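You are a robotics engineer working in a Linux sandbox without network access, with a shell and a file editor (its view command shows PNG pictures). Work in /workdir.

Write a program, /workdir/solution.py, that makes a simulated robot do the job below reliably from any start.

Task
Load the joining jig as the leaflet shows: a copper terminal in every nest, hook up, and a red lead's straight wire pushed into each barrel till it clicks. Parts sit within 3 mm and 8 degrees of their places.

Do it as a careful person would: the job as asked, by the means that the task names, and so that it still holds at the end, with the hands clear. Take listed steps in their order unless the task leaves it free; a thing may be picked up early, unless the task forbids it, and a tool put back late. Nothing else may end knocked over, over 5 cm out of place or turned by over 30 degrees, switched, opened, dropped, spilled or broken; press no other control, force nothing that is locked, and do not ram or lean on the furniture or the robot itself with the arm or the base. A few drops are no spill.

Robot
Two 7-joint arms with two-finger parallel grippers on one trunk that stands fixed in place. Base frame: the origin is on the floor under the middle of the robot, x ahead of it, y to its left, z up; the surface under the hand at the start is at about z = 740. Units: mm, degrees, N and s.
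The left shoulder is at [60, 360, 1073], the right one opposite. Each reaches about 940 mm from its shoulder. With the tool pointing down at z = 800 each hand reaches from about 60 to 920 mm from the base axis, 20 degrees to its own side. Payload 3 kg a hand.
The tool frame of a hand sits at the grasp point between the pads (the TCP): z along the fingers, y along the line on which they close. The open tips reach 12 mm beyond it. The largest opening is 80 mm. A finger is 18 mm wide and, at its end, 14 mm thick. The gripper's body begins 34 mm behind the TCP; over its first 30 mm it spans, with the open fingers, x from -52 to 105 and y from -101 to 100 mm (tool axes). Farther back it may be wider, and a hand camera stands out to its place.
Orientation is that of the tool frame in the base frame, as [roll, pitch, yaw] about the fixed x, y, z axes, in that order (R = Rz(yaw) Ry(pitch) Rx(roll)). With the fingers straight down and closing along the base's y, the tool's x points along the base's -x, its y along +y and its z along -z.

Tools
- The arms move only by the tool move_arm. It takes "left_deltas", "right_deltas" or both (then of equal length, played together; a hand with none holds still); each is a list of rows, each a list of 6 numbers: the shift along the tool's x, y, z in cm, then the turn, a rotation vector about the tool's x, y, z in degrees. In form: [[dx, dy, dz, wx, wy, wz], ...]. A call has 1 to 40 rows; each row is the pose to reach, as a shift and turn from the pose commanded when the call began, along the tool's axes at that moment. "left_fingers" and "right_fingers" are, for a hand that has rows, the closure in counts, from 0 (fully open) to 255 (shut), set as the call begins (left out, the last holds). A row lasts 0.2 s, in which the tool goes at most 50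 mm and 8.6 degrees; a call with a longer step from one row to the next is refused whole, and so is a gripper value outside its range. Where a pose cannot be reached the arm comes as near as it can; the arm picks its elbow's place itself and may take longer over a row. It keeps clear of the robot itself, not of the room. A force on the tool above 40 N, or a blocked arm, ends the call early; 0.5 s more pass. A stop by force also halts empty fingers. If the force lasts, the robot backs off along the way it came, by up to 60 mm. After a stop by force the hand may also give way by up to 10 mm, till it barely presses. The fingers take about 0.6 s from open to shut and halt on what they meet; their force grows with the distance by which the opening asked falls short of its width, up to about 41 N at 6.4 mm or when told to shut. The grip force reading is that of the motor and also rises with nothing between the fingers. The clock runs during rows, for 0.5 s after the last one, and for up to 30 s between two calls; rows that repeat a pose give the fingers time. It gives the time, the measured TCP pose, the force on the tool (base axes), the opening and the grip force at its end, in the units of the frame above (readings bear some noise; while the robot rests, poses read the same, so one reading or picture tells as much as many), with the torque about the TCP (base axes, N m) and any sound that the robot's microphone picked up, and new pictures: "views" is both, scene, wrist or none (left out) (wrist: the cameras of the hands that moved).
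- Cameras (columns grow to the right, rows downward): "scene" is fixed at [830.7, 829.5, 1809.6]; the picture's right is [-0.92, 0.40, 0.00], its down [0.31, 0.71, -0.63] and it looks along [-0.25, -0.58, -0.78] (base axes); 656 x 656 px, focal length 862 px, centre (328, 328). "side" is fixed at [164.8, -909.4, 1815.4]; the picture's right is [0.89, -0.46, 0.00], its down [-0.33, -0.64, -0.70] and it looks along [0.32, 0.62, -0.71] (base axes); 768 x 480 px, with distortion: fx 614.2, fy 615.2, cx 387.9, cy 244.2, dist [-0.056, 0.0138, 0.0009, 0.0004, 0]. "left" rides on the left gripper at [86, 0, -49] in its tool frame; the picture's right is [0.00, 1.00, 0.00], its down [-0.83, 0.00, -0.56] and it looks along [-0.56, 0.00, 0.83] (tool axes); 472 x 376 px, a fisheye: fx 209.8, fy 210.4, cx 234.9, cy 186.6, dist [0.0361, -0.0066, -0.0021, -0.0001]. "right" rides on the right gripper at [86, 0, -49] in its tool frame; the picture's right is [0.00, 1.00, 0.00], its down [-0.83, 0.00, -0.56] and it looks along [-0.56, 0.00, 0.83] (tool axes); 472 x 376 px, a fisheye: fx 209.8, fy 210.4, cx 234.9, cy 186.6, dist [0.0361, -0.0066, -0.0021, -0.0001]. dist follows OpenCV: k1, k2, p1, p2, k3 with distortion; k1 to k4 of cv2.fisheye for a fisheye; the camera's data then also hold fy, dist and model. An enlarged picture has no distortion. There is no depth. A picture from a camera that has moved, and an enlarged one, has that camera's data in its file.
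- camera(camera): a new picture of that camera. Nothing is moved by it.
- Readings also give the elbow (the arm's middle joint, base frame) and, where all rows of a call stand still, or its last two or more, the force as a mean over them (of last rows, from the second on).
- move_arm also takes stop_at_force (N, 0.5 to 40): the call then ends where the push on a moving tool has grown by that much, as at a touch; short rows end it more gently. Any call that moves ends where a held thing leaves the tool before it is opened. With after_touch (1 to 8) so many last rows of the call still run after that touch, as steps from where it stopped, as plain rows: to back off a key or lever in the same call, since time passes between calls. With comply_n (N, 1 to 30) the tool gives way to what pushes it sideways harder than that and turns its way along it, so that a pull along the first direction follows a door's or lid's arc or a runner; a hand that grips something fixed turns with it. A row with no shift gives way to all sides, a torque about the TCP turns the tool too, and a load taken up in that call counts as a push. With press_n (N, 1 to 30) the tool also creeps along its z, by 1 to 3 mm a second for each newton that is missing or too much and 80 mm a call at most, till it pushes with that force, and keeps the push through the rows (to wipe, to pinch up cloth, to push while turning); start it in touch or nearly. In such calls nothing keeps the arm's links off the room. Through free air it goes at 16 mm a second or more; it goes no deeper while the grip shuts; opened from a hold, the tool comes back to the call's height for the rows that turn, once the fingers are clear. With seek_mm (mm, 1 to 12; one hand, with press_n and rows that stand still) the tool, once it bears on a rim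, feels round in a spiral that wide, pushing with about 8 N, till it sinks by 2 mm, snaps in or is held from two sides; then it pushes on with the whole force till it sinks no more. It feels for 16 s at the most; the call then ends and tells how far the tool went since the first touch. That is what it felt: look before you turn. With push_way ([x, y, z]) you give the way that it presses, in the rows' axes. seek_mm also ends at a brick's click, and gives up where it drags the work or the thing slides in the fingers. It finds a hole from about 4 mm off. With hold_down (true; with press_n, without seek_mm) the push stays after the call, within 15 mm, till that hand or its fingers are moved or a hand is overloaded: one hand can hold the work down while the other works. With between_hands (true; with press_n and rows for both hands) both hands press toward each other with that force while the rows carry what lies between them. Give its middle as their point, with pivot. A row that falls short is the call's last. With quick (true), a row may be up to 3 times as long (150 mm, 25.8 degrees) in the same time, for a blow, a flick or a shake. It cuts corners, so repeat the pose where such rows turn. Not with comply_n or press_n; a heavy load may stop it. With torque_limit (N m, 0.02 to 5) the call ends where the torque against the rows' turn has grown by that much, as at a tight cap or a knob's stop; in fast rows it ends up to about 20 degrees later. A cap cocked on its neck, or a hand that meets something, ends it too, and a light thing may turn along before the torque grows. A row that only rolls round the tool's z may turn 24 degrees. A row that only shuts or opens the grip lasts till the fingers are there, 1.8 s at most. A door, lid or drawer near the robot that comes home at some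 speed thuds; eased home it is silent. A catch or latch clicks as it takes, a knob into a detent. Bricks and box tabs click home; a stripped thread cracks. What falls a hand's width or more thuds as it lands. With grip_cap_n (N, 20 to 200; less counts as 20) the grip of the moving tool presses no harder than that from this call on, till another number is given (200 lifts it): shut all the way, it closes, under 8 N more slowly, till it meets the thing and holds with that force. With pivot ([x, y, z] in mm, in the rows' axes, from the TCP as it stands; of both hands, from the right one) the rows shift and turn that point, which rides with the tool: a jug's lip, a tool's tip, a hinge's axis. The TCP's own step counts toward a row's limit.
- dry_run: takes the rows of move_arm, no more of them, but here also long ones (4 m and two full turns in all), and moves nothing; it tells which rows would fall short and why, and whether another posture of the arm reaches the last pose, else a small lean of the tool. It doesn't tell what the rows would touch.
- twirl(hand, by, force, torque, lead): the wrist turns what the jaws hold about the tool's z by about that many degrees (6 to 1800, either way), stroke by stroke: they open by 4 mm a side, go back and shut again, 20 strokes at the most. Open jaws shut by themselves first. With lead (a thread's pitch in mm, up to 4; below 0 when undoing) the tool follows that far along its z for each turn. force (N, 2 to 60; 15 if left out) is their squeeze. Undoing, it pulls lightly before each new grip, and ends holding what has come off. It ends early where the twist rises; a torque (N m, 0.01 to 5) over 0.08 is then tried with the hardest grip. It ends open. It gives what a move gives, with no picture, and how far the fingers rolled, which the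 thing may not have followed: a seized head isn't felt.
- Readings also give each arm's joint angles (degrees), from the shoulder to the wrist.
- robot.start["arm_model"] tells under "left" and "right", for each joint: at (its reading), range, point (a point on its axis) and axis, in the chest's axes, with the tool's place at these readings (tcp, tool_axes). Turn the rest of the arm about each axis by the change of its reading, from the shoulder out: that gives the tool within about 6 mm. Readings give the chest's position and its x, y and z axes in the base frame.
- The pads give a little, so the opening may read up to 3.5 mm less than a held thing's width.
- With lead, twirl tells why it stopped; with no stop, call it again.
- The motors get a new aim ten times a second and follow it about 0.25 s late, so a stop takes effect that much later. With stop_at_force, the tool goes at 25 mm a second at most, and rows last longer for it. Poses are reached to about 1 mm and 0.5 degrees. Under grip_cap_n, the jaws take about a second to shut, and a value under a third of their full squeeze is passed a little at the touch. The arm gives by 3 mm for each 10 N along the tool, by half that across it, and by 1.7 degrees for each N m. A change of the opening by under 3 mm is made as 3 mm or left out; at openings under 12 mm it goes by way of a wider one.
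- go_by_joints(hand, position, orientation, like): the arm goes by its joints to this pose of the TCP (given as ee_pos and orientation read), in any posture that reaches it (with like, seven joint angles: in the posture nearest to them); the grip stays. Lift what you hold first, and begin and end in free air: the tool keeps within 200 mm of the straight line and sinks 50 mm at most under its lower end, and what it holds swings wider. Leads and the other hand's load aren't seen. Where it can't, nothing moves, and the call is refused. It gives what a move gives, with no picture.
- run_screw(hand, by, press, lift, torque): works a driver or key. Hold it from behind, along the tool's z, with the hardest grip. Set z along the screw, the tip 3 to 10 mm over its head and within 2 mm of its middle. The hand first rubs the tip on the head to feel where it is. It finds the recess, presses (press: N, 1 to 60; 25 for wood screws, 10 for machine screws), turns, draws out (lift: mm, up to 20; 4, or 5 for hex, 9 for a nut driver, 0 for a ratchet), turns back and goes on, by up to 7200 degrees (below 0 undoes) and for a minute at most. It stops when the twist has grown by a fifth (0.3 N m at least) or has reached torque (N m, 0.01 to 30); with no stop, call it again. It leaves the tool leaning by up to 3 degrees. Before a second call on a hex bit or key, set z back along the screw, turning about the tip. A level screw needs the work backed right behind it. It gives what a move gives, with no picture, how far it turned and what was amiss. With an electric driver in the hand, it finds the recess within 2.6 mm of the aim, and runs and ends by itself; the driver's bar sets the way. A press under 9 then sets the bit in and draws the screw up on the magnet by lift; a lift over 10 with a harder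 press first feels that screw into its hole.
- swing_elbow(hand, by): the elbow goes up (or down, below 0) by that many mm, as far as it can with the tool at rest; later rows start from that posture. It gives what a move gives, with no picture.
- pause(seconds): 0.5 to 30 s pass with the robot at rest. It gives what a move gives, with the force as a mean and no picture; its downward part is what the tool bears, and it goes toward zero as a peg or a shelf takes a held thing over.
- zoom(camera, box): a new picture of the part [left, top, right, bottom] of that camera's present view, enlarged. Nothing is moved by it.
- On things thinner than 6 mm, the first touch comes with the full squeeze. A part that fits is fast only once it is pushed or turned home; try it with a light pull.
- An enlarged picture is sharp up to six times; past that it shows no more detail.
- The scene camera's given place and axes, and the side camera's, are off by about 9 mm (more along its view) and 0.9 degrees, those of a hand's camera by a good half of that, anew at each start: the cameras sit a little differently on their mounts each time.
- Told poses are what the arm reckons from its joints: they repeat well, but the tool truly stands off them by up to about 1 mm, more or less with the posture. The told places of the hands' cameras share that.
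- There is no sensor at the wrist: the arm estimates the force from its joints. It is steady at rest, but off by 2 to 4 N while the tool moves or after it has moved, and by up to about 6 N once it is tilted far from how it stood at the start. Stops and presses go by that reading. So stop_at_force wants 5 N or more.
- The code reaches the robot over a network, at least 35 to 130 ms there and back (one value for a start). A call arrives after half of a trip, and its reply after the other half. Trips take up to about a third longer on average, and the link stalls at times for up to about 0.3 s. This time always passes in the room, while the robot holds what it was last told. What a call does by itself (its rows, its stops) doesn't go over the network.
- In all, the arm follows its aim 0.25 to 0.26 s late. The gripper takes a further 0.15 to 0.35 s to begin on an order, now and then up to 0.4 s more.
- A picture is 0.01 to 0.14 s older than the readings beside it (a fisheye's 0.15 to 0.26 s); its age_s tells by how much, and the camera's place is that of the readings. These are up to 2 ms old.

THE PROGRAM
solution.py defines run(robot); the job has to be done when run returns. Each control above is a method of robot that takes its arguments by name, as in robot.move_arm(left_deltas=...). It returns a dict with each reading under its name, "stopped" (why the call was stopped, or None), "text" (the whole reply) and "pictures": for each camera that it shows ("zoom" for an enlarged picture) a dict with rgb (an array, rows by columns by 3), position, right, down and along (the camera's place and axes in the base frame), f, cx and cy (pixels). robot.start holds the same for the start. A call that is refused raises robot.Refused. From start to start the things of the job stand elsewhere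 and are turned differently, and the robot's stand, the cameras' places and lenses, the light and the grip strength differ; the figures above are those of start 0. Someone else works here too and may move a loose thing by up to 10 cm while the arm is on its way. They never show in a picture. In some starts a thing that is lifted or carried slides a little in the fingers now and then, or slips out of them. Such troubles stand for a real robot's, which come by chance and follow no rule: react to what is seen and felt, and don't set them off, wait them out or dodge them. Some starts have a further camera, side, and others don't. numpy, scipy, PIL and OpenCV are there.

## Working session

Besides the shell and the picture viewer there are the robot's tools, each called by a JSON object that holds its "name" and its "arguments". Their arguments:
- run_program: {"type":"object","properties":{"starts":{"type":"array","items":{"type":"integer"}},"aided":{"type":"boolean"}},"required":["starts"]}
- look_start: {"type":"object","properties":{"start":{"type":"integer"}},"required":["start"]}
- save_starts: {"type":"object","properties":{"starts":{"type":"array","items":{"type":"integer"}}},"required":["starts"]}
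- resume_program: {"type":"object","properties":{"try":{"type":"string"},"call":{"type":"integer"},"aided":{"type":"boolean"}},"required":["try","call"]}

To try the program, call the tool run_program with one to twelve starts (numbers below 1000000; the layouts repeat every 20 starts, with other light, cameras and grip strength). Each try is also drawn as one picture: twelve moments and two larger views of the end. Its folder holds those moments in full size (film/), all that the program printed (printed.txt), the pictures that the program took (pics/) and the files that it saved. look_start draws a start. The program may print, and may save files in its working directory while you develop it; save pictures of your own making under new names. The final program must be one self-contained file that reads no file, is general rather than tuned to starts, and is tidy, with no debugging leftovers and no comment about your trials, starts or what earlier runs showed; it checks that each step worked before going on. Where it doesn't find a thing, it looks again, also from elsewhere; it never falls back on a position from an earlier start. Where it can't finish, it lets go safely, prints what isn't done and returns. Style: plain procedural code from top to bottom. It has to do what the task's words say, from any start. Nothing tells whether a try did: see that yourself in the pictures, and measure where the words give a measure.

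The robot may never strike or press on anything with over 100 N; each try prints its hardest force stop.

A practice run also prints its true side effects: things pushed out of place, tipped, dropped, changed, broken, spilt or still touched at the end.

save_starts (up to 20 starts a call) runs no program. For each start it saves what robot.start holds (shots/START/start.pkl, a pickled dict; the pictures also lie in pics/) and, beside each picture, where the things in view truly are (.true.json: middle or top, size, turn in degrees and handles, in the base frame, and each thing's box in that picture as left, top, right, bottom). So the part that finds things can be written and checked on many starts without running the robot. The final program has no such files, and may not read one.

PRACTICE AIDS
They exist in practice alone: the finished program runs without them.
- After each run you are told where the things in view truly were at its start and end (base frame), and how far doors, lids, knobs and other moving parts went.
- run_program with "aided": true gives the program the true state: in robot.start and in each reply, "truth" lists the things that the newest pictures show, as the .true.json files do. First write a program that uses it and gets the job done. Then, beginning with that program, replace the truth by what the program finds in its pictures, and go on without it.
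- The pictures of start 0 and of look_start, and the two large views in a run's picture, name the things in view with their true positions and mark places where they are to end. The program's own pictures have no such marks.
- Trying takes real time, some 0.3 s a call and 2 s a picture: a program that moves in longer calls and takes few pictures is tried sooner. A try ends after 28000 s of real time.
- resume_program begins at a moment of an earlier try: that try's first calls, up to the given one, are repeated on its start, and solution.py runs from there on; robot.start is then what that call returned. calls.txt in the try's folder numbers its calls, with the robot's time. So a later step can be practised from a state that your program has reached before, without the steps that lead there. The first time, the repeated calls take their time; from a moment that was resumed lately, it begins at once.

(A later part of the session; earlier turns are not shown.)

```bash
cd /workdir && ls -R runs/002_start0; cut -c1-600 runs/002_start0/printed.txt | head -30; cat runs/002_start0/calls.txt
```

```text
runs/002_start0:
calls.txt
film
film.png
jig.png
leads.png
leaflet.png
leaflet2.png
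pics
printed.txt
solution.py
term.png

runs/002_start0/film:
00_0s.png
01_0s.png
02_0s.png
03_0s.png
04_0s.png
05_0s.png
06_0s.png
07_0s.png
08_0s.png
09_0s.png
10_0s.png
11_0s.png

runs/002_start0/pics:
000_left.json
000_left.png
000_right.json
000_right.png
000_scene.json
000_scene.png
000_side.json
000_side.png
001_zoom.json
001_zoom.png
002_zoom.json
002_zoom.png
003_zoom.json
003_zoom.png
004_zoom.json
004_zoom.png
005_zoom.json
005_zoom.png
['stopped', 'text', 'clock', 'left_ee_pos', 'left_orientation', 'left_ft_force', 'left_moment', 'left_width', 'left_grip_force', 'left_joint angles', 'left_elbow', 'right_ee_pos', 'right_orientation', 'right_ft_force', 'right_moment', 'right_width', 'right_grip_force', 'right_joint angles', 'right_elbow', 'chest position', 'chest axes', 'truth', 'pictures', 'arm_model']
['Refused', '__class__', '__copy__', '__deepcopy__', '__delattr__', '__dict__', '__dir__', '__doc__', '__eq__', '__firstlineno__', '__format__', '__ge__', '__getattr__', '__getattribute__', '__getstate__', '__gt__', '__hash__', '__init__', '__init_subclass__', '__le__', '__lt__', '__module__', '__ne__', '__new__', '__reduce__', '__reduce_ex__', '__repr__', '__setattr__', '__sizeof__', '__static_attributes__', '__str__', '__subclasshook__', '__weakref__', '_answer', '_n', 'start']
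[{'name': 'large copper terminal', 'centre': [430.0, 199.0, 747.0], 'size': [12.0, 14.0, 41.0], 'yaw': -109.0, 'tilt': 90, 'foot_top_z': [740.0, 754.0]}, {'name': 'large copper terminal', 'centre': [498.0, 250.0, 747.0], 'size': [12.0, 14.0, 41.0], 'yaw': -108.0, 'tilt': 90, 'foot_top_z': [740.0, 754.0]}, {'name': 'large copper terminal', 'centre': [534.0, 368.0, 747.0], 'size': [12.0, 14.0, 41.0], 'yaw': -46.0, 'tilt': 90, 'foot_top_z': [740.0, 754.0]}, {'name': 'large copper terminal', 'centre': [572.0, 225.0, 747.0], 'size': [12.0, 14.0, 41.0], 'yaw': -101.0, 'tilt': 90, 'foot_top_z': [740.
2.07 times; it has an f, cx and cy of its own
{'position': array([ 164.8, -909.4, 1815.4]), 'right': array([ 0.8903, -0.4554,  0.    ]), 'down': array([-0.3256, -0.6365, -0.6992]), 'along': array([ 0.3184,  0.6225, -0.7149]), 'f': 1270.9, 'cx': 87.3, 'cy': 301.3, 'age_s': 0.107, 'rgb': (480, 768, 3)}
1.61 times; it has an f, cx and cy of its own
{'position': array([ 485.7, -226.7, 1089.3]), 'right': array([6.e-04, 1.e+00, 1.e-04]), 'down': array([ 8.268e-01, -4.000e-04,  5.625e-01]), 'along': array([ 5.625e-01, -2.000e-04, -8.269e-01]), 'f': 338.5, 'cx': 112.0, 'cy': 14.6, 'age_s': 0.241, 'rgb': (472, 472, 3)}
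4.69 times; it has an f, cx and cy of its own
{'position': array([ 830.7,  829.5, 1809.6]), 'right': array([-0.9158,  0.4015,  0.    ]), 'down': array([ 0.3113,  0.7101, -0.6315]), 'along': array([-0.2536, -0.5783, -0.7754]), 'f': 4041.1, 'cx': 927.8, 'cy': 904.3, 'age_s': 0.08, 'rgb': (656, 656, 3)}
[{'name': 'large copper terminal', 'centre': [430.0, 199.0, 747.0], 'size': [12.0, 14.0, 41.0], 'yaw': -109.0, 'tilt': 90, 'foot_top_z': [740.0, 754.0]}, {'name': 'large copper terminal', 'centre': [498.0, 250.0, 747.0], 'size': [12.0, 14.0, 41.0], 'yaw': -108.0, 'tilt': 90, 'foot_top_z': [740.0, 754.0]}, {'name': 'large copper terminal', 'centre': [534.0, 368.0, 747.0], 'size': [12.0, 14.0, 41.0], 'yaw': -46.0, 'tilt': 90, 'foot_top_z': [740.0, 754.0]}, {'name': 'large copper terminal', 'centre': [572.0, 225.0, 747.0], 'size': [12.0, 14.0, 41.0], 'yaw': -101.0, 'tilt': 90, 'foot_top_z': [740.
1 0.2 s zoom
2 0.2 s zoom
3 0.3 s zoom
4 0.4 s zoom
5 0.5 s zoom
```

View /workdir/runs/002_start0/leaflet.png

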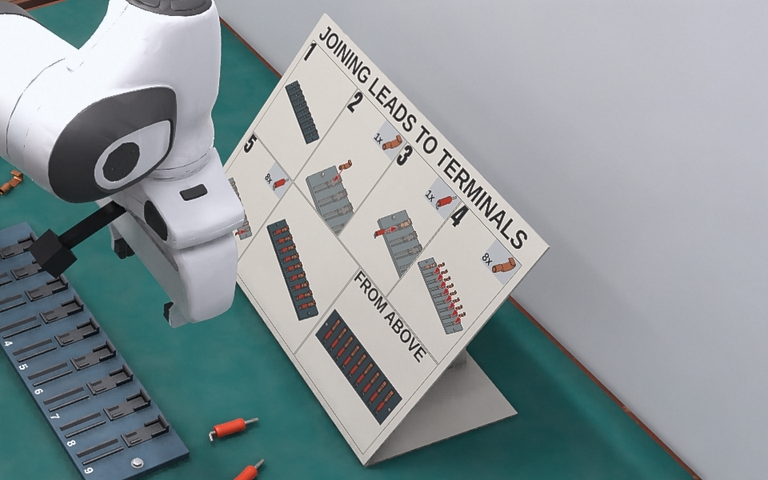

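View /workdir/runs/002_start0/jig.png

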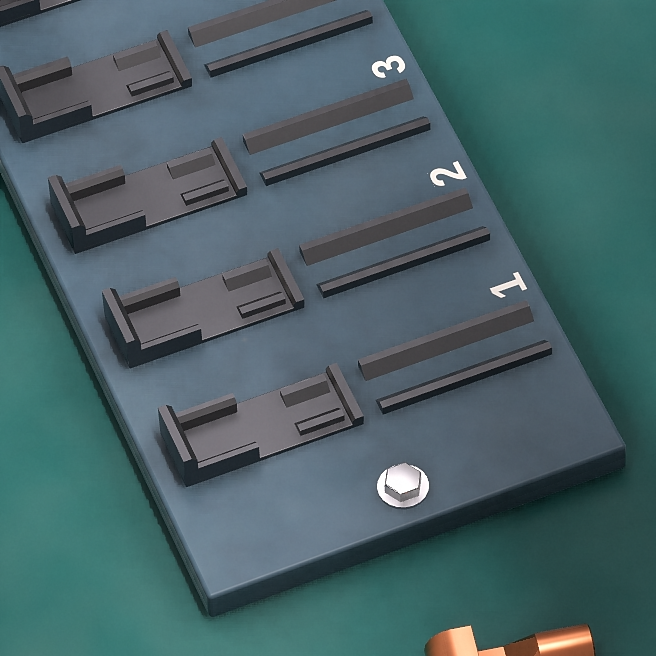

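View /workdir/runs/002_start0/term.png

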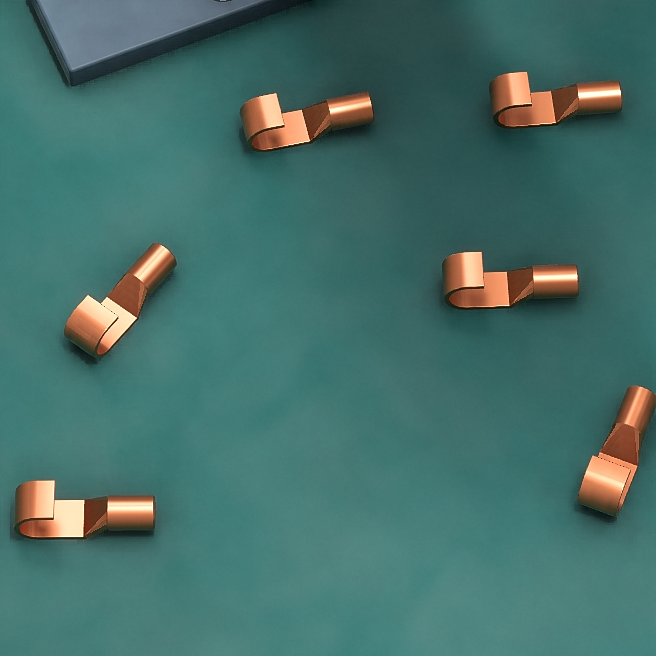

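View /workdir/runs/002_start0/leads.png

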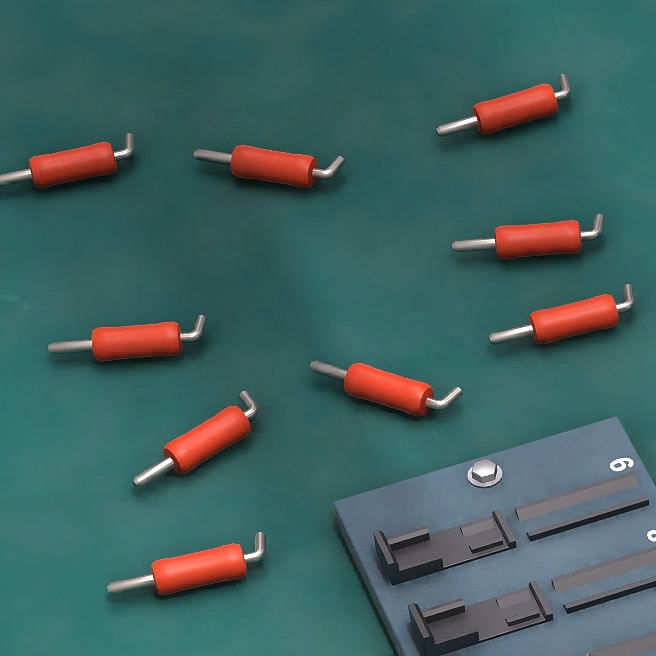

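View /workdir/runs/002_start0/film.png

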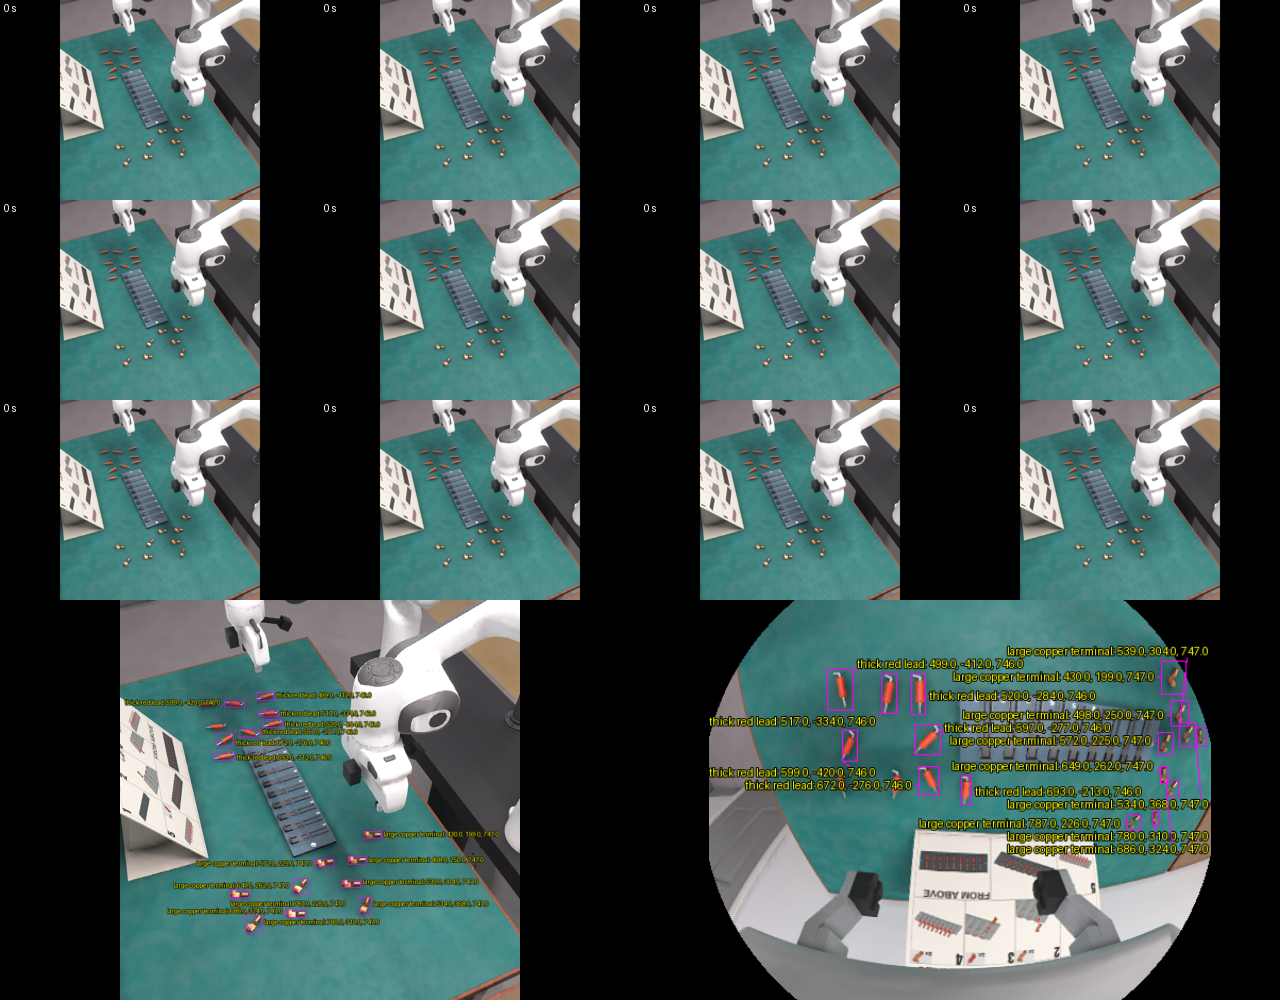

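```bash
cd /workdir && cat > solution.py <<'EOF'
import numpy as np, cv2
def save(name, pic):
    cv2.imwrite(name + '.png', pic['rgb'][:, :, ::-1])

def run(robot):
    for i, b in enumerate([[400,90,656,346],[430,140,560,270],[520,150,656,286],[400,200,540,340],[500,215,630,345], [470,150,580,260]]):
        r = robot.zoom(camera='scene', box=b); save(f'l{i}', r['pictures']['zoom'])
EOF
```

```text
(no output)
```

{"name": "run_program", "arguments": {"starts": [18]}}

```text
start 18: the program ran to its end; ended at 1 s after 6 calls; force stops 0; side effects: none; picture: runs/003_start18/film.png
truly, at the start (base frame, mm): large copper terminal middle [555.0, 135.0, 747.0], turned -93.0 degrees; large copper terminal middle [593.0, 201.0, 747.0], turned -108.0 degrees; large copper terminal middle [498.0, 216.0, 747.0], turned -72.0 degrees; large copper terminal middle [657.0, 127.0, 747.0], turned -103.0 degrees; large copper terminal middle [663.0, 179.0, 747.0], turned -135.0 degrees; large copper terminal middle [664.0, 274.0, 747.0], turned -90.0 degrees; large copper terminal middle [797.0, 92.0, 747.0], turned -82.0 degrees; large copper terminal middle [857.0, 194.0, 747.0], turned -74.0 degrees; large copper terminal middle [877.0, 117.0, 747.0], turned -80.0 degrees; thick red lead middle [493.0, -246.0, 746.0], turned -88.0 degrees; thick red lead middle [585.0, -439.0, 746.0], turned -88.0 degrees; thick red lead middle [483.0, -413.0, 746.0], turned -106.0 degrees; thick red lead middle [594.0, -386.0, 746.0], turned -76.0 degrees; thick red lead middle [758.0, -310.0, 746.0], turned -129.0 degrees; thick red lead middle [617.0, -503.0, 746.0], turned -94.0 degrees; thick red lead middle [720.0, -373.0, 746.0], turned -66.0 degrees
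truly, at the end (base frame, mm): large copper terminal middle [555.0, 135.0, 747.0], turned -93.0 degrees; large copper terminal middle [593.0, 201.0, 747.0], turned -108.0 degrees; large copper terminal middle [498.0, 216.0, 747.0], turned -72.0 degrees; large copper terminal middle [657.0, 127.0, 747.0], turned -103.0 degrees; large copper terminal middle [663.0, 179.0, 747.0], turned -135.0 degrees; large copper terminal middle [664.0, 274.0, 747.0], turned -90.0 degrees; large copper terminal middle [797.0, 92.0, 747.0], turned -82.0 degrees; large copper terminal middle [857.0, 194.0, 747.0], turned -74.0 degrees; large copper terminal middle [877.0, 117.0, 747.0], turned -80.0 degrees; thick red lead middle [493.0, -246.0, 746.0], turned -88.0 degrees; thick red lead middle [585.0, -439.0, 746.0], turned -88.0 degrees; thick red lead middle [483.0, -413.0, 746.0], turned -106.0 degrees; thick red lead middle [594.0, -386.0, 746.0], turned -76.0 degrees; thick red lead middle [758.0, -310.0, 746.0], turned -129.0 degrees; thick red lead middle [617.0, -503.0, 746.0], turned -94.0 degrees; thick red lead middle [720.0, -373.0, 746.0], turned -66.0 degrees
```

```bash
cd /workdir/runs/003_start18 && python3 -c "
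import cv2,numpy as np
ims=[cv2.imread(f'l{i}.png') for i in range(6)]
cv2.imwrite('/workdir/v/a.png',np.vstack([np.hstack(ims[:3]),np.hstack(ims[3:])]))"
```

```text
(no output)
```

View /workdir/v/a.png

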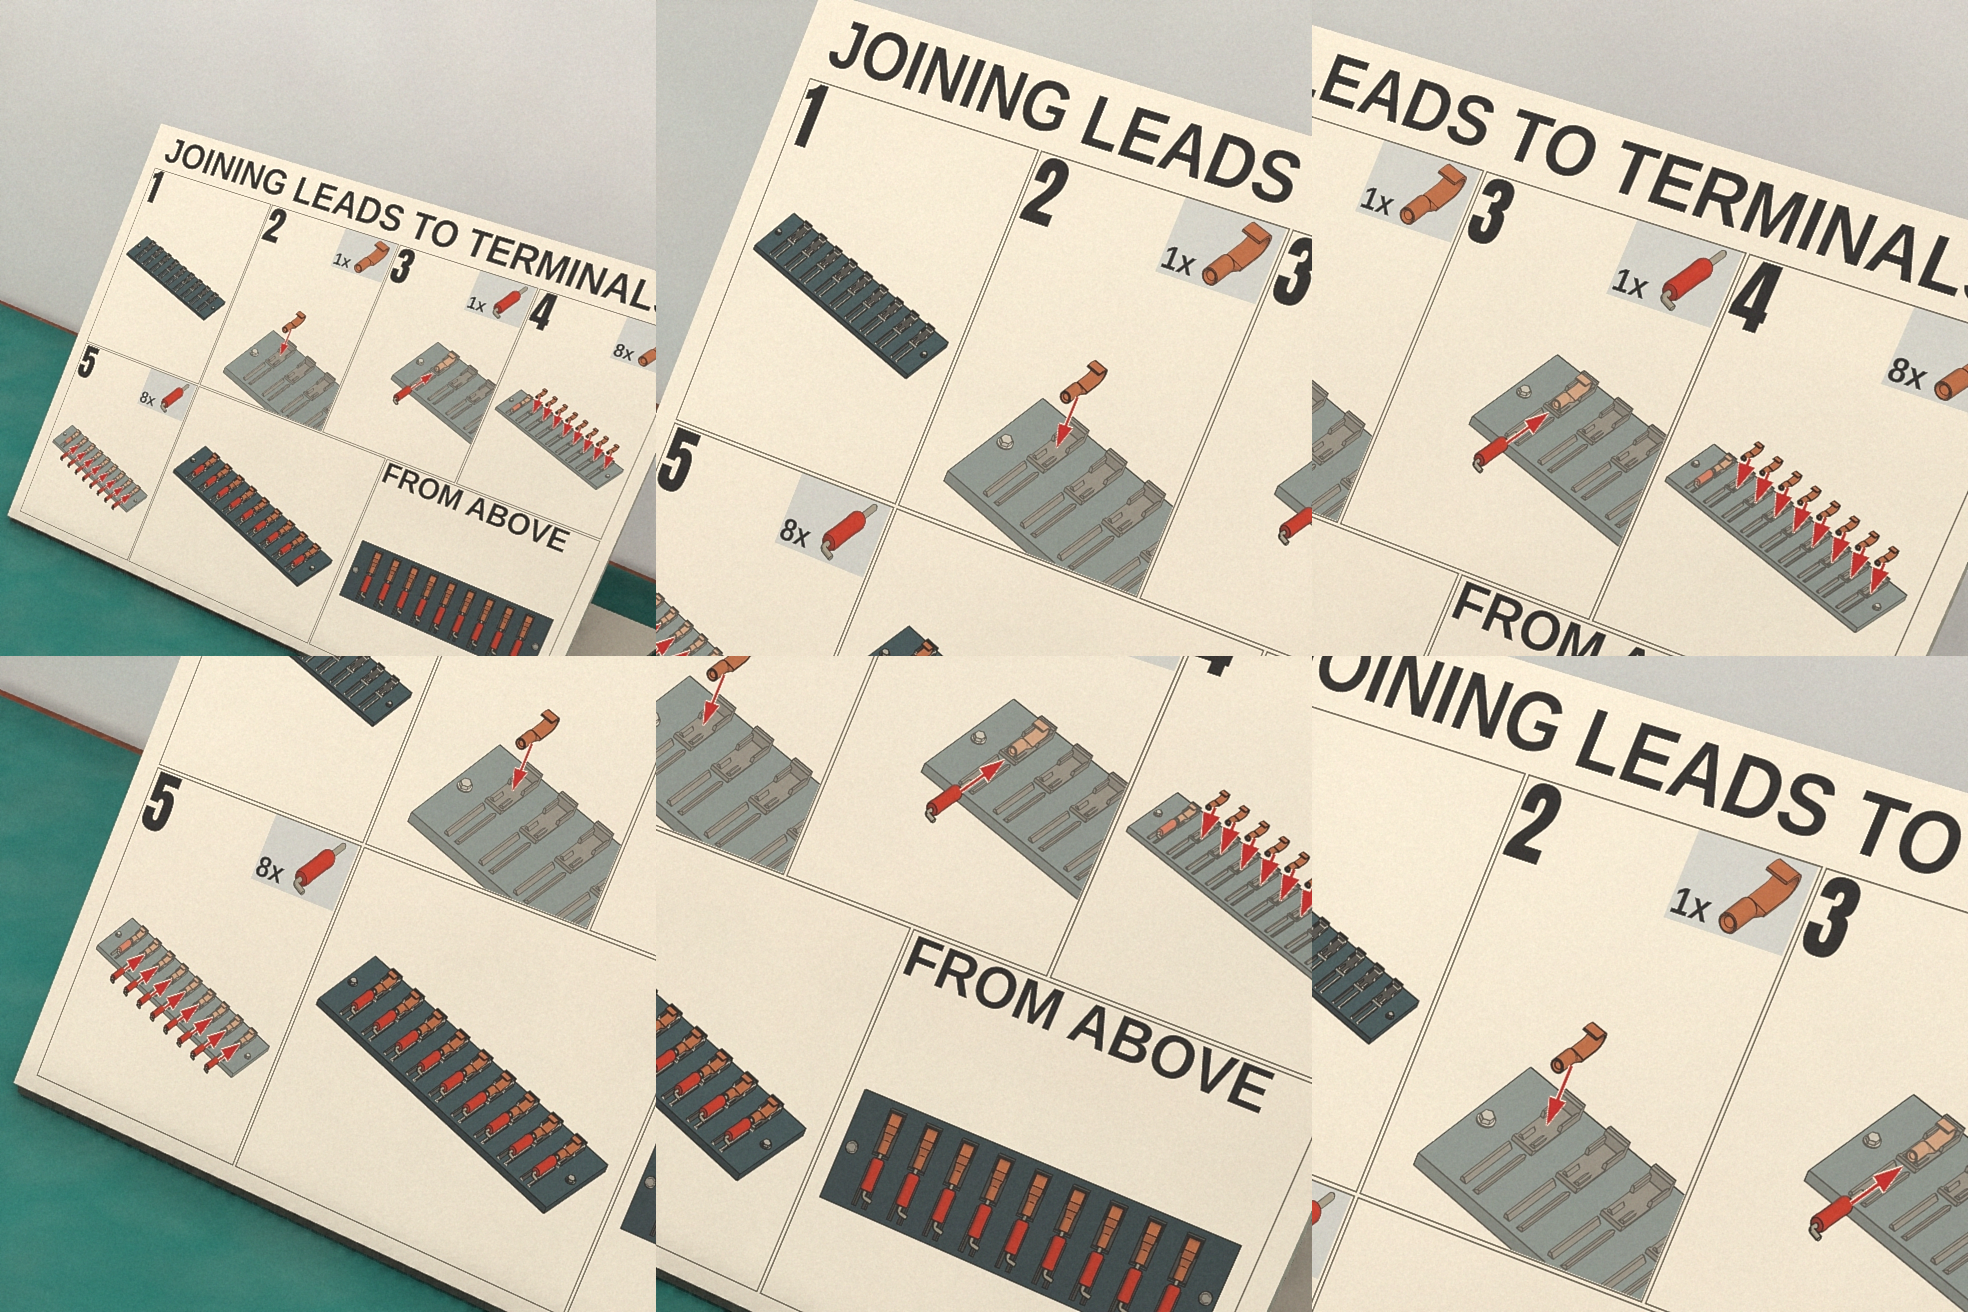

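```bash
cd /workdir && mkdir -p dev && cat > dev/base.py <<'EOF'
import numpy as np, cv2, pickle
from scipy.spatial.transform import Rotation as Rot

DOWN = np.diag([-1.0, 1.0, -1.0])
LOG = []

def rz(deg):
    return Rot.from_euler('z', deg, degrees=True).as_matrix()

def rv(*v):
    return Rot.from_rotvec(np.array(v, float), degrees=True).as_matrix()

def pose(r, hand):
    return np.array(r[hand + '_ee_pos'], float), Rot.from_euler('xyz', r[hand + '_orientation'], degrees=True).as_matrix()

def rows_to(p0, R0, goals, step=35.0, turn=7.0):
    rows, p, R = [], p0, R0
    for q, Q in goals:
        w = Rot.from_matrix(R.T @ Q).as_rotvec()
        n = int(max(1, np.ceil(np.linalg.norm(q - p) / step), np.ceil(np.degrees(np.linalg.norm(w)) / turn)))
        for k in range(1, n + 1):
            pk = p + (q - p) * k / n
            Rk = R @ Rot.from_rotvec(w * k / n).as_matrix()
            rows.append([*(R0.T @ (pk - p0) / 10), *Rot.from_matrix(R0.T @ Rk).as_rotvec(degrees=True)])
        p, R = q, Q
    return [[float(x) for x in r] for r in rows]

ST = {}
def go(robot, hand, goals, step=35.0, hold=1, fingers=None, **kw):
    p0, R0 = pose(ST['r'], hand)
    goals = [(np.array(q, float), Q) for q, Q in goals] or [(p0, R0)]
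    rows = rows_to(p0, R0, goals, step)
    rows += [rows[-1]] * hold
    a = {hand + '_deltas': rows}
    if fingers is not None:
        a[hand + '_fingers'] = int(fingers)
    r = robot.move_arm(**a, **kw)
    ST['r'] = r
    p, R = pose(r, hand)
    print(hand, 'go', np.round(goals[-1][0], 1), 'err', np.round(p - goals[-1][0], 1), np.round(Rot.from_matrix(R @ goals[-1][1].T).as_rotvec(degrees=True), 2),
          'F', r[hand + '_ft_force'], 'w', r[hand + '_width'], r[hand + '_grip_force'], 't', r['clock'], r['stopped'], r.get('sound', ''))
    return r

def snap(robot, cam, box=None, tag=''):
    r = robot.camera(camera=cam) if box is None else robot.zoom(camera=cam, box=[float(b) for b in box])
    pic = dict(r['pictures'][cam if box is None else 'zoom'])
    pic['cam'] = cam; pic['tag'] = tag
    pic['read'] = {k: v for k, v in ST['r'].items() if k not in ('pictures',)}
    pic['keys'] = list(r)
    LOG.append(pic)
    return pic

def dump():
    pickle.dump(LOG, open('log.pkl', 'wb'))
EOF
cat > dev/e1.py <<'EOF'
def run(robot):
    ST['r'] = robot.start
    go(robot, 'right', [([450, -420, 1050], DOWN)])
    print(ST['r']['text'])
    r = go(robot, 'left', [([600, 0, 950], DOWN)], views='wrist')
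    snap(robot, 'left', [100, 20, 372, 292])
    for p, R in [([640, 100, 830], DOWN), ([640, 100, 790], DOWN), ([600, 100, 830], rv(0, 25, 0) @ DOWN), ([600, 100, 830], rz(40) @ DOWN), ([600, 100, 830], rz(-40) @ DOWN), ([600, 60, 830], rz(80) @ DOWN)]:
        go(robot, 'left', [(p, R)])
        snap(robot, 'left')
        snap(robot, 'left', [135, 90, 335, 290])
    go(robot, 'left', [([600, 100, 900], DOWN)])
    for f in (0, 128, 217, 255):
        go(robot, 'left', [], fingers=f, hold=5)
        snap(robot, 'left', [115, 130, 355, 370] if f < 200 else [175, 220, 295, 340])
    dump()
EOF
cat dev/base.py dev/e1.py > solution.py
python3 -c "
import json,numpy as np
c=json.load(open('start0/pics/000_scene.json'))
def back(u,v,z):
    d=np.array(c['along'])+(u-c['cx'])/c['f']*np.array(c['right'])+(v-c['cy'])/c['f']*np.array(c['down'])
    p=np.array(c['position']); return p+d*(z-p[2])/d[2]
print(back(317,401,752),back(233,241,752))
"
```

```text
[555.63998968 161.764526   752.        ] [ 557.08875795 -202.05075827  752.        ]
```

{"name": "run_program", "arguments": {"starts": [0]}}

```text
start 0: the program ran to its end; ended at 31 s after 30 calls; force stops 0; side effects: none; picture: runs/004_start0/film.png
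truly, at the start (base frame, mm): large copper terminal middle [430.0, 199.0, 747.0], turned -109.0 degrees; large copper terminal middle [498.0, 250.0, 747.0], turned -108.0 degrees; large copper terminal middle [534.0, 368.0, 747.0], turned -46.0 degrees; large copper terminal middle [572.0, 225.0, 747.0], turned -101.0 degrees; large copper terminal middle [539.0, 304.0, 747.0], turned -111.0 degrees; large copper terminal middle [649.0, 262.0, 747.0], turned -61.0 degrees; large copper terminal middle [787.0, 226.0, 747.0], turned -117.0 degrees; large copper terminal middle [780.0, 310.0, 747.0], turned -59.0 degrees; large copper terminal middle [686.0, 324.0, 747.0], turned -113.0 degrees; thick red lead middle [520.0, -284.0, 746.0], turned -94.0 degrees; thick red lead middle [517.0, -334.0, 746.0], turned -107.0 degrees; thick red lead middle [499.0, -412.0, 746.0], turned -88.0 degrees; thick red lead middle [693.0, -213.0, 746.0], turned -96.0 degrees; thick red lead middle [597.0, -277.0, 746.0], turned -137.0 degrees; thick red lead middle [599.0, -420.0, 746.0], turned -127.0 degrees; thick red lead middle [672.0, -276.0, 746.0], turned -70.0 degrees
truly, at the end (base frame, mm): large copper terminal middle [430.0, 199.0, 747.0], turned -109.0 degrees; large copper terminal middle [498.0, 250.0, 747.0], turned -108.0 degrees; large copper terminal middle [534.0, 368.0, 747.0], turned -46.0 degrees; large copper terminal middle [572.0, 225.0, 747.0], turned -101.0 degrees; large copper terminal middle [539.0, 304.0, 747.0], turned -111.0 degrees; large copper terminal middle [649.0, 262.0, 747.0], turned -61.0 degrees; large copper terminal middle [787.0, 226.0, 747.0], turned -117.0 degrees; large copper terminal middle [780.0, 310.0, 747.0], turned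 -59.0 degrees; large copper terminal middle [686.0, 324.0, 747.0], turned -113.0 degrees; thick red lead middle [520.0, -284.0, 746.0], turned -94.0 degrees; thick red lead middle [517.0, -334.0, 746.0], turned -107.0 degrees; thick red lead middle [499.0, -412.0, 746.0], turned -88.0 degrees; thick red lead middle [693.0, -213.0, 746.0], turned -96.0 degrees; thick red lead middle [597.0, -277.0, 746.0], turned -137.0 degrees; thick red lead middle [599.0, -420.0, 746.0], turned -127.0 degrees; thick red lead middle [672.0, -276.0, 746.0], turned -70.0 degrees
right go [ 450. -420. 1050.] err [-0.1 -0.1  0.1] [-0.  0. -0.] F [-0.7, 0.3, 1.0] w 80.0 0.0 t 2.3 None 
clock: 2.3
left_ee_pos: [491.7, 266.1, 1029.6]
left_orientation: [-180.0, 0.0, 180.0]
left_ft_force: [0.7, -0.4, 0.1]
left_moment: [-0.05, 0.13, -0.02]
left_width: 80.0
left_grip_force: 0.0
left_joint angles: [5.8, -15.4, 6.3, 141.9, 2.1, 53.4, 10.6]
left_elbow: [53.9, 351.2, 1399.0]
right_ee_pos: [449.9, -420.1, 1050.1]
right_orientation: [-180.0, 0.0, 180.0]
right_ft_force: [-0.7, 0.3, 1.0]
right_moment: [-0.06, 0.16, -0.1]
right_width: 80.0
right_grip_force: 0.0
right_joint angles: [-1.8, -25.7, -6.7, 148.0, -3.4, 57.6, -6.1]
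right_elbow: [-3.0, -368.0, 1392.9]
right joints allow a turn about the tool's z of: [180.0, -250.0]
chest position: [-0.1, 0.0, 1073.0]
chest axes: [[1.0, -0.0001, 0.0], [0.0001, 1.0, 0.0], [0.0, 0.0, 1.0]]
left go [600.   0. 950.] err [ 0.1  0.1 -0.4] [ 0.1  0.1 -0. ] F [-0.4, 0.1, 0.6] w 80.0 0.1 t 4.8 None 
left go [640. 100. 830.] err [0.7 0.  0.4] [-0.  0. -0.] F [0.9, -0.4, -0.6] w 80.0 0.0 t 6.7 None 
left go [640. 100. 790.] err [-0.4  0.3 -0.3] [-0.  0. -0.] F [1.5, -0.4, 0.8] w 80.0 0.1 t 7.9 None 
left go [600. 100. 830.] err [-0.3 -0.8  0.7] [-0.18 -0.4  -0.12] F [1.2, 0.8, -0.1] w 80.0 0.1 t 9.6 None 
left go [600. 100. 830.] err [ 0.2  0.3 -0.1] [-0.04  0.36  0.1 ] F [0.4, 0.3, 0.5] w 80.0 0.1 t 11.8 None 
left go [600. 100. 830.] err [ 0.6  0.1 -0.4] [0.27 0.17 0.1 ] F [0.8, -0.8, 0.1] w 80.0 0.1 t 15.1 None 
left go [600.  60. 830.] err [-0.4 -0.1 -0.3] [-0.31 -0.05 -0.2 ] F [1.0, -1.2, 0.1] w 80.0 0.0 t 19.5 None 
left go [600. 100. 900.] err [-0.6  0.3  0.1] [ 0.1 -0.1 -0.1] F [1.7, 0.1, -0.7] w 80.0 0.1 t 22.8 None 
left go [599.4 100.3 900.1] err [0.1 0.  0. ] [0.  0.  0.1] F [1.5, 0.5, -0.9] w 80.0 0.1 t 24.5 None 
left go [599.5 100.3 900.1] err [0. 0. 0.] [0. 0. 0.] F [1.7, 0.2, -0.8] w 40.0 0.0 t 26.7 None 
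left go [599.5 100.3 900.1] err [0. 0. 0.] [0. 0. 0.] F [1.4, 0.4, -0.8] w 12.0 0.0 t 29.0 None 
left go [599.5 100.3 900.1] err [0. 0. 0.] [0. 0. 0.] F [1.6, 0.2, -0.9] w 0.0 31.6 t 30.9 None
```

```bash
cd /workdir && cat > dev/mont.py <<'EOF'
import sys, pickle, cv2, numpy as np
def montage(ims, cols, out, size=None):
    if size: ims=[cv2.resize(i,(size,int(size*i.shape[0]/i.shape[1])),interpolation=cv2.INTER_AREA) for i in ims]
    H=max(i.shape[0] for i in ims); W=max(i.shape[1] for i in ims)
    rows=(len(ims)+cols-1)//cols
    M=np.zeros((rows*H,cols*W,3),np.uint8)
    for k,i in enumerate(ims):
        M[k//cols*H:k//cols*H+i.shape[0],k%cols*W:k%cols*W+i.shape[1]]=i
    cv2.imwrite(out,M)
if __name__=='__main__':
    L=pickle.load(open(sys.argv[1],'rb')); idx=eval(sys.argv[2]); ims=[]
    for k in idx:
        im=L[k]['rgb'][:,:,::-1].copy(); cv2.putText(im,f"{k} {L[k].get('tag','')}",(4,18),0,0.6,(0,255,255),2); ims.append(im)
    montage(ims,int(sys.argv[3]),'/workdir/v/a.png',int(sys.argv[4]) if len(sys.argv)>4 else None)
EOF
python3 dev/mont.py runs/004_start0/log.pkl "[0,1,2,4,6,8,10,12,13,14,15,16]" 4; python3 -c "
import pickle
L=pickle.load(open('runs/004_start0/log.pkl','rb'))
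for p in L: print({k:v for k,v in p.items() if k in ('f','cx','cy','position','along')}, p['rgb'].shape)
print(L[0]['keys'])"
```

```text
{'position': array([514.2,   0. , 998.3]), 'along': array([ 5.622e-01,  8.000e-04, -8.270e-01]), 'f': 241.2, 'cx': 233.0, 'cy': 303.8} (472, 472, 3)
{'position': array([554.7, 100. , 879.1]), 'along': array([ 5.626e-01,  4.000e-04, -8.268e-01]), 'f': 209.8, 'cx': 234.9, 'cy': 186.6} (376, 472, 3)
{'position': array([554.7,  99.9, 879.1]), 'along': array([ 5.627e-01,  4.000e-04, -8.267e-01]), 'f': 424.0, 'cx': 235.6, 'cy': 226.5} (472, 472, 3)
{'position': array([554. ,  99.9, 838.3]), 'along': array([ 5.627e-01,  5.000e-04, -8.266e-01]), 'f': 209.8, 'cx': 234.9, 'cy': 186.6} (376, 472, 3)
{'position': array([554. ,  99.9, 838.3]), 'along': array([ 5.627e-01,  4.000e-04, -8.266e-01]), 'f': 424.0, 'cx': 235.6, 'cy': 226.5} (472, 472, 3)
{'position': array([542.1,  99.3, 910.7]), 'along': array([ 0.1675, -0.0032, -0.9859]), 'f': 209.8, 'cx': 234.9, 'cy': 186.6} (376, 472, 3)
{'position': array([542.2,  99.3, 910.7]), 'along': array([ 0.1674, -0.0031, -0.9859]), 'f': 424.0, 'cx': 235.6, 'cy': 226.5} (472, 472, 3)
{'position': array([535.1,  45.1, 878.8]), 'along': array([ 0.4249,  0.3624, -0.8295]), 'f': 209.8, 'cx': 234.9, 'cy': 186.6} (376, 472, 3)
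{'position': array([535.1,  45.2, 878.7]), 'along': array([ 0.4248,  0.3624, -0.8295]), 'f': 424.0, 'cx': 235.6, 'cy': 226.5} (472, 472, 3)
{'position': array([534.5, 155.1, 878.7]), 'along': array([ 0.4307, -0.3565, -0.8292]), 'f': 209.8, 'cx': 234.9, 'cy': 186.6} (376, 472, 3)
{'position': array([534.5, 155. , 878.7]), 'along': array([ 0.4308, -0.3564, -0.8292]), 'f': 424.0, 'cx': 235.6, 'cy': 226.5} (472, 472, 3)
{'position': array([584.7, -24.5, 879. ]), 'along': array([ 0.1008,  0.5486, -0.83  ]), 'f': 209.8, 'cx': 234.9, 'cy': 186.6} (376, 472, 3)
{'position': array([584.7, -24.6, 879. ]), 'along': array([ 0.101 ,  0.5486, -0.8299]), 'f': 424.0, 'cx': 235.6, 'cy': 226.5} (472, 472, 3)
{'position': array([513.7, 100.2, 948.4]), 'along': array([ 0.5644,  0.0018, -0.8255]), 'f': 267.5, 'cx': 235.6, 'cy': 97.0} (472, 472, 3)
{'position': array([513.7, 100.2, 948.4]), 'along': array([ 0.5644,  0.0018, -0.8255]), 'f': 267.5, 'cx': 235.6, 'cy': 97.0} (472, 472, 3)
{'position': array([513.7, 100.2, 948.4]), 'along': array([ 0.5644,  0.0018, -0.8255]), 'f': 637.5, 'cx': 235.2, 'cy': -102.3} (472, 472, 3)
{'position': array([513.7, 100.2, 948.4]), 'along': array([ 0.5644,  0.0018, -0.8255]), 'f': 637.5, 'cx': 235.2, 'cy': -102.3} (472, 472, 3)
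['stopped', 'text', '1.15 times; it has an f, cx and cy of its own', 'pictures']
```

View /workdir/v/a.png

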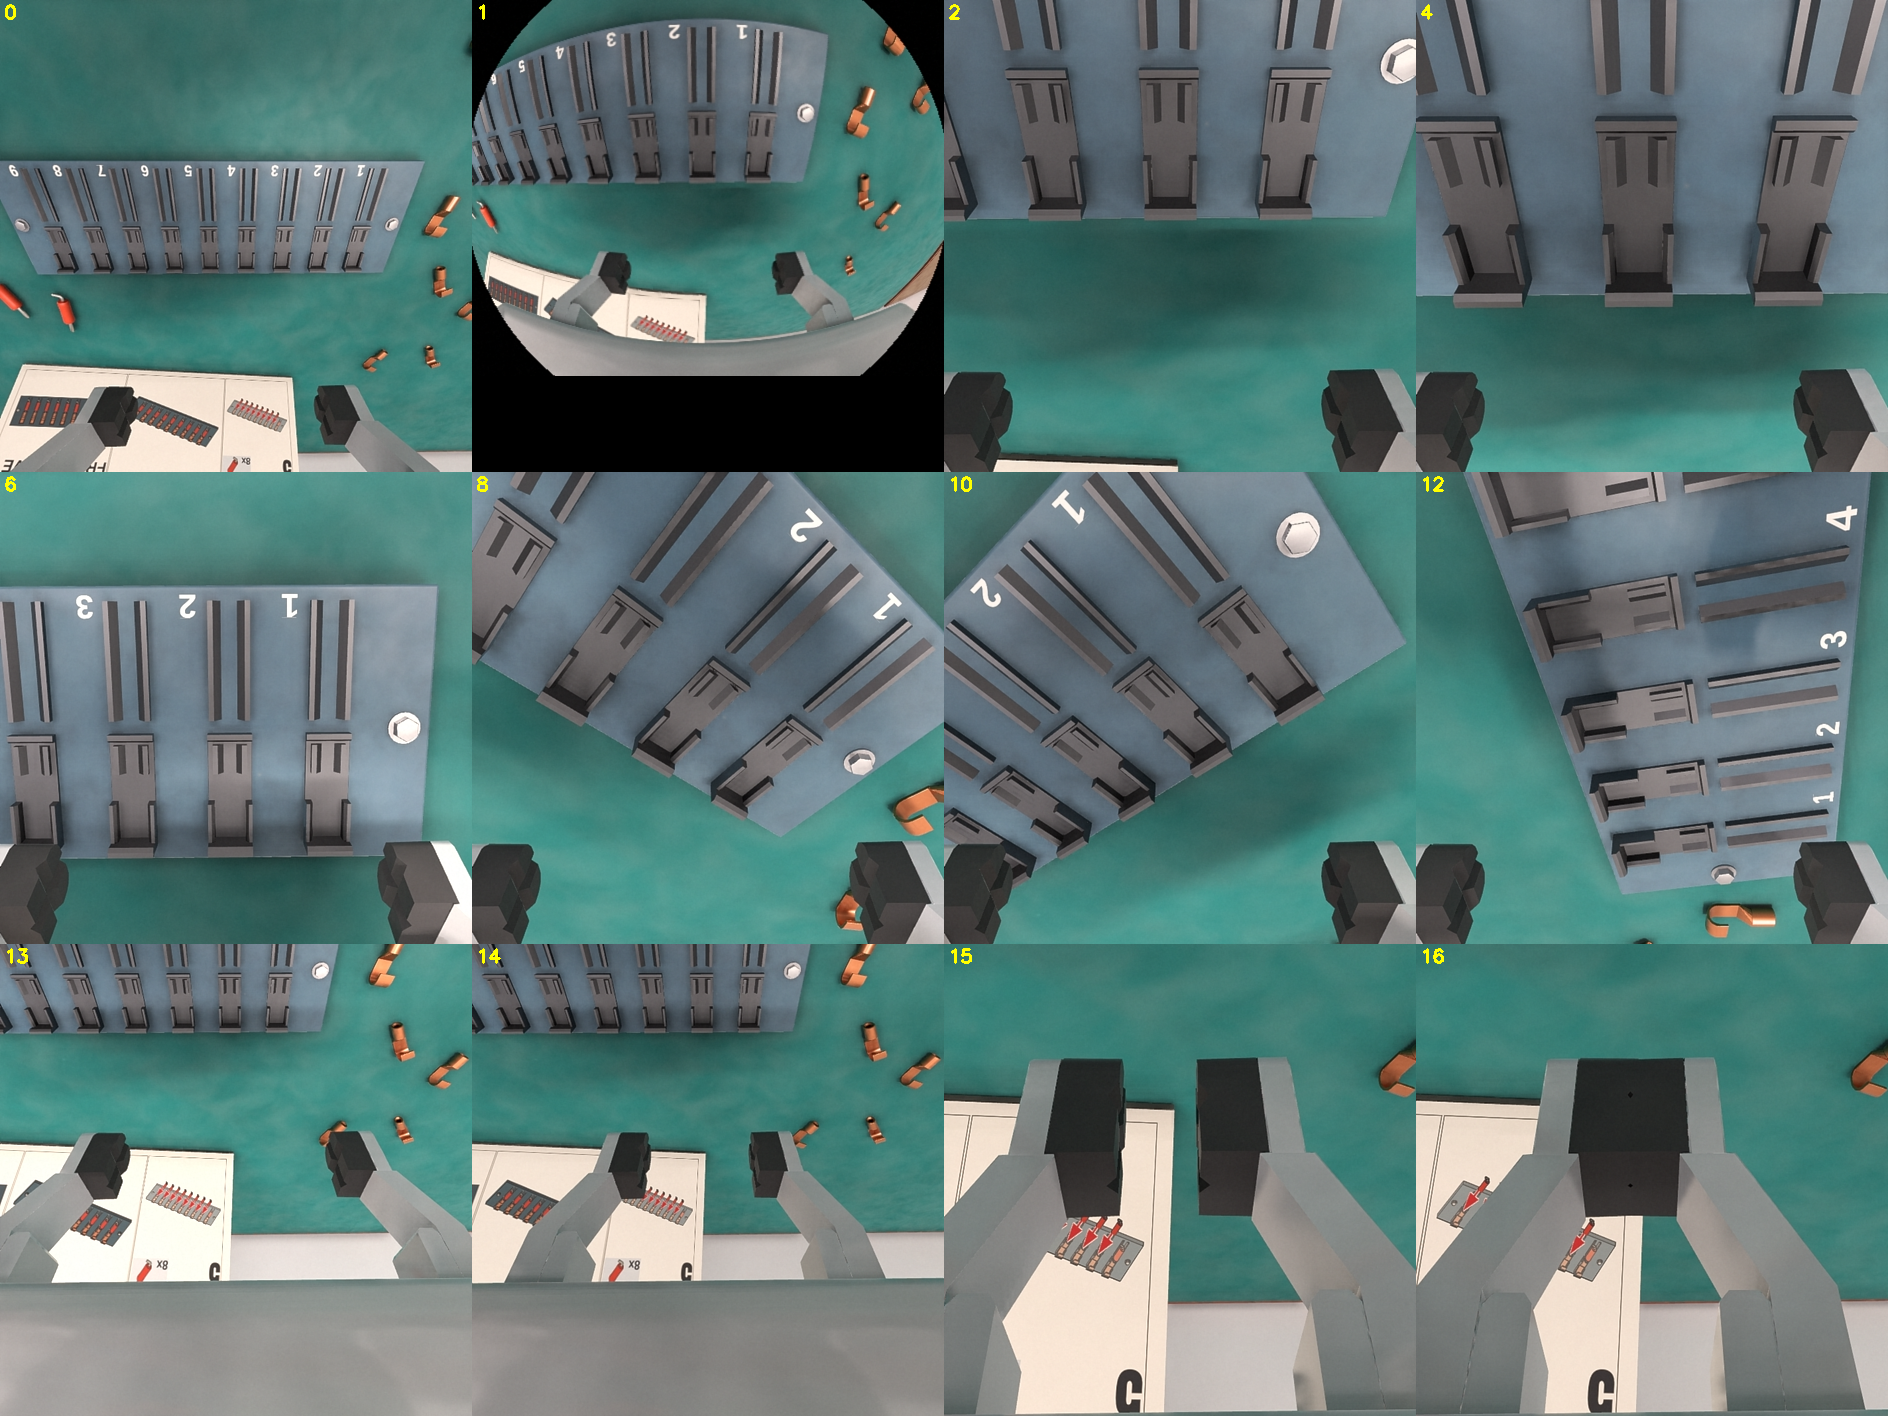

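```bash
cd /workdir && cat >> dev/base.py <<'EOF'

MOUNT_P = np.array([86.0, 0.0, -49.0])
MOUNT_R = np.array([[0, 1, 0], [-0.8267, 0, -0.5627], [-0.5627, 0, 0.8267]], float).T

def fish_px(raw, X):
    t = np.arctan2(np.hypot(X[:, 0], X[:, 1]), X[:, 2])
    k = raw['dist']
    d = t * (1 + k[0] * t**2 + k[1] * t**4 + k[2] * t**6 + k[3] * t**8)
    s = d / np.maximum(np.hypot(X[:, 0], X[:, 1]), 1e-9)
    return np.c_[raw['cx'] + raw['f'] * X[:, 0] * s, raw['cy'] + raw['fy'] * X[:, 1] * s]

def snap_at(robot, hand, centre, rad, tag=''):
    p, R = pose(ST['r'], hand)
    raw = robot.start['pictures'][hand]
    X = (np.array([centre], float) - p - R @ MOUNT_P) @ (R @ MOUNT_R)
    u = fish_px(raw, X)[0]
    h = raw['f'] * rad / np.linalg.norm(X)
    return snap(robot, hand, [max(0, u[0] - h), max(0, u[1] - h), min(472, u[0] + h), min(376, u[1] + h)], tag)

def view_pose(centre, yaw, tilt, dist):
    R = rz(yaw) @ rv(0, tilt, 0) @ DOWN
    return np.array(centre, float) - R @ (MOUNT_P + dist * MOUNT_R[:, 2]), R
EOF
cat > dev/e2.py <<'EOF'
def run(robot):
    ST['r'] = robot.start
    go(robot, 'right', [([450, -420, 1050], DOWN)])
    c = [582, 100, 753]
    go(robot, 'left', [([600, 100, 900], DOWN)], fingers=0)
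    for yaw, tilt in [(0, 0), (0, 34), (45, 0), (90, 0), (90, -15), (-45, 0), (-90, 0), (-90, -15), (-90, 34), (-135, 0), (-170, 0)]:
        go(robot, 'left', [view_pose(c, yaw, tilt, 135)], hold=2)
        snap_at(robot, 'left', c, 28, f'nest {yaw} {tilt}')
        snap_at(robot, 'left', c, 90, f'wide {yaw} {tilt}')
    c = [649, 262, 747]
    go(robot, 'left', [([600, 200, 900], rz(-90) @ DOWN)], fingers=0)
    for yaw, tilt in [(-61, 0), (-61, -18), (-61, 34), (-15, 0), (29, 0), (29, 34), (29, -18), (75, 0)]:
        go(robot, 'left', [view_pose(c, yaw, tilt, 130)], hold=2)
        snap_at(robot, 'left', c, 26, f'term {yaw} {tilt}')
    go(robot, 'left', [([500, 400, 1000], DOWN)], fingers=0)
    c = [517, -334, 746]
    for yaw, tilt in [(-17, 0), (-17, 34), (-17, -18), (28, 0), (73, 0), (73, 34), (73, -18), (120, 0)]:
        go(robot, 'right', [view_pose(c, yaw, tilt, 130)], hold=2)
        snap_at(robot, 'right', c, 36, f'lead {yaw} {tilt}')
    dump()
EOF
cat dev/base.py dev/e2.py > solution.py
```

```text
(no output)
```

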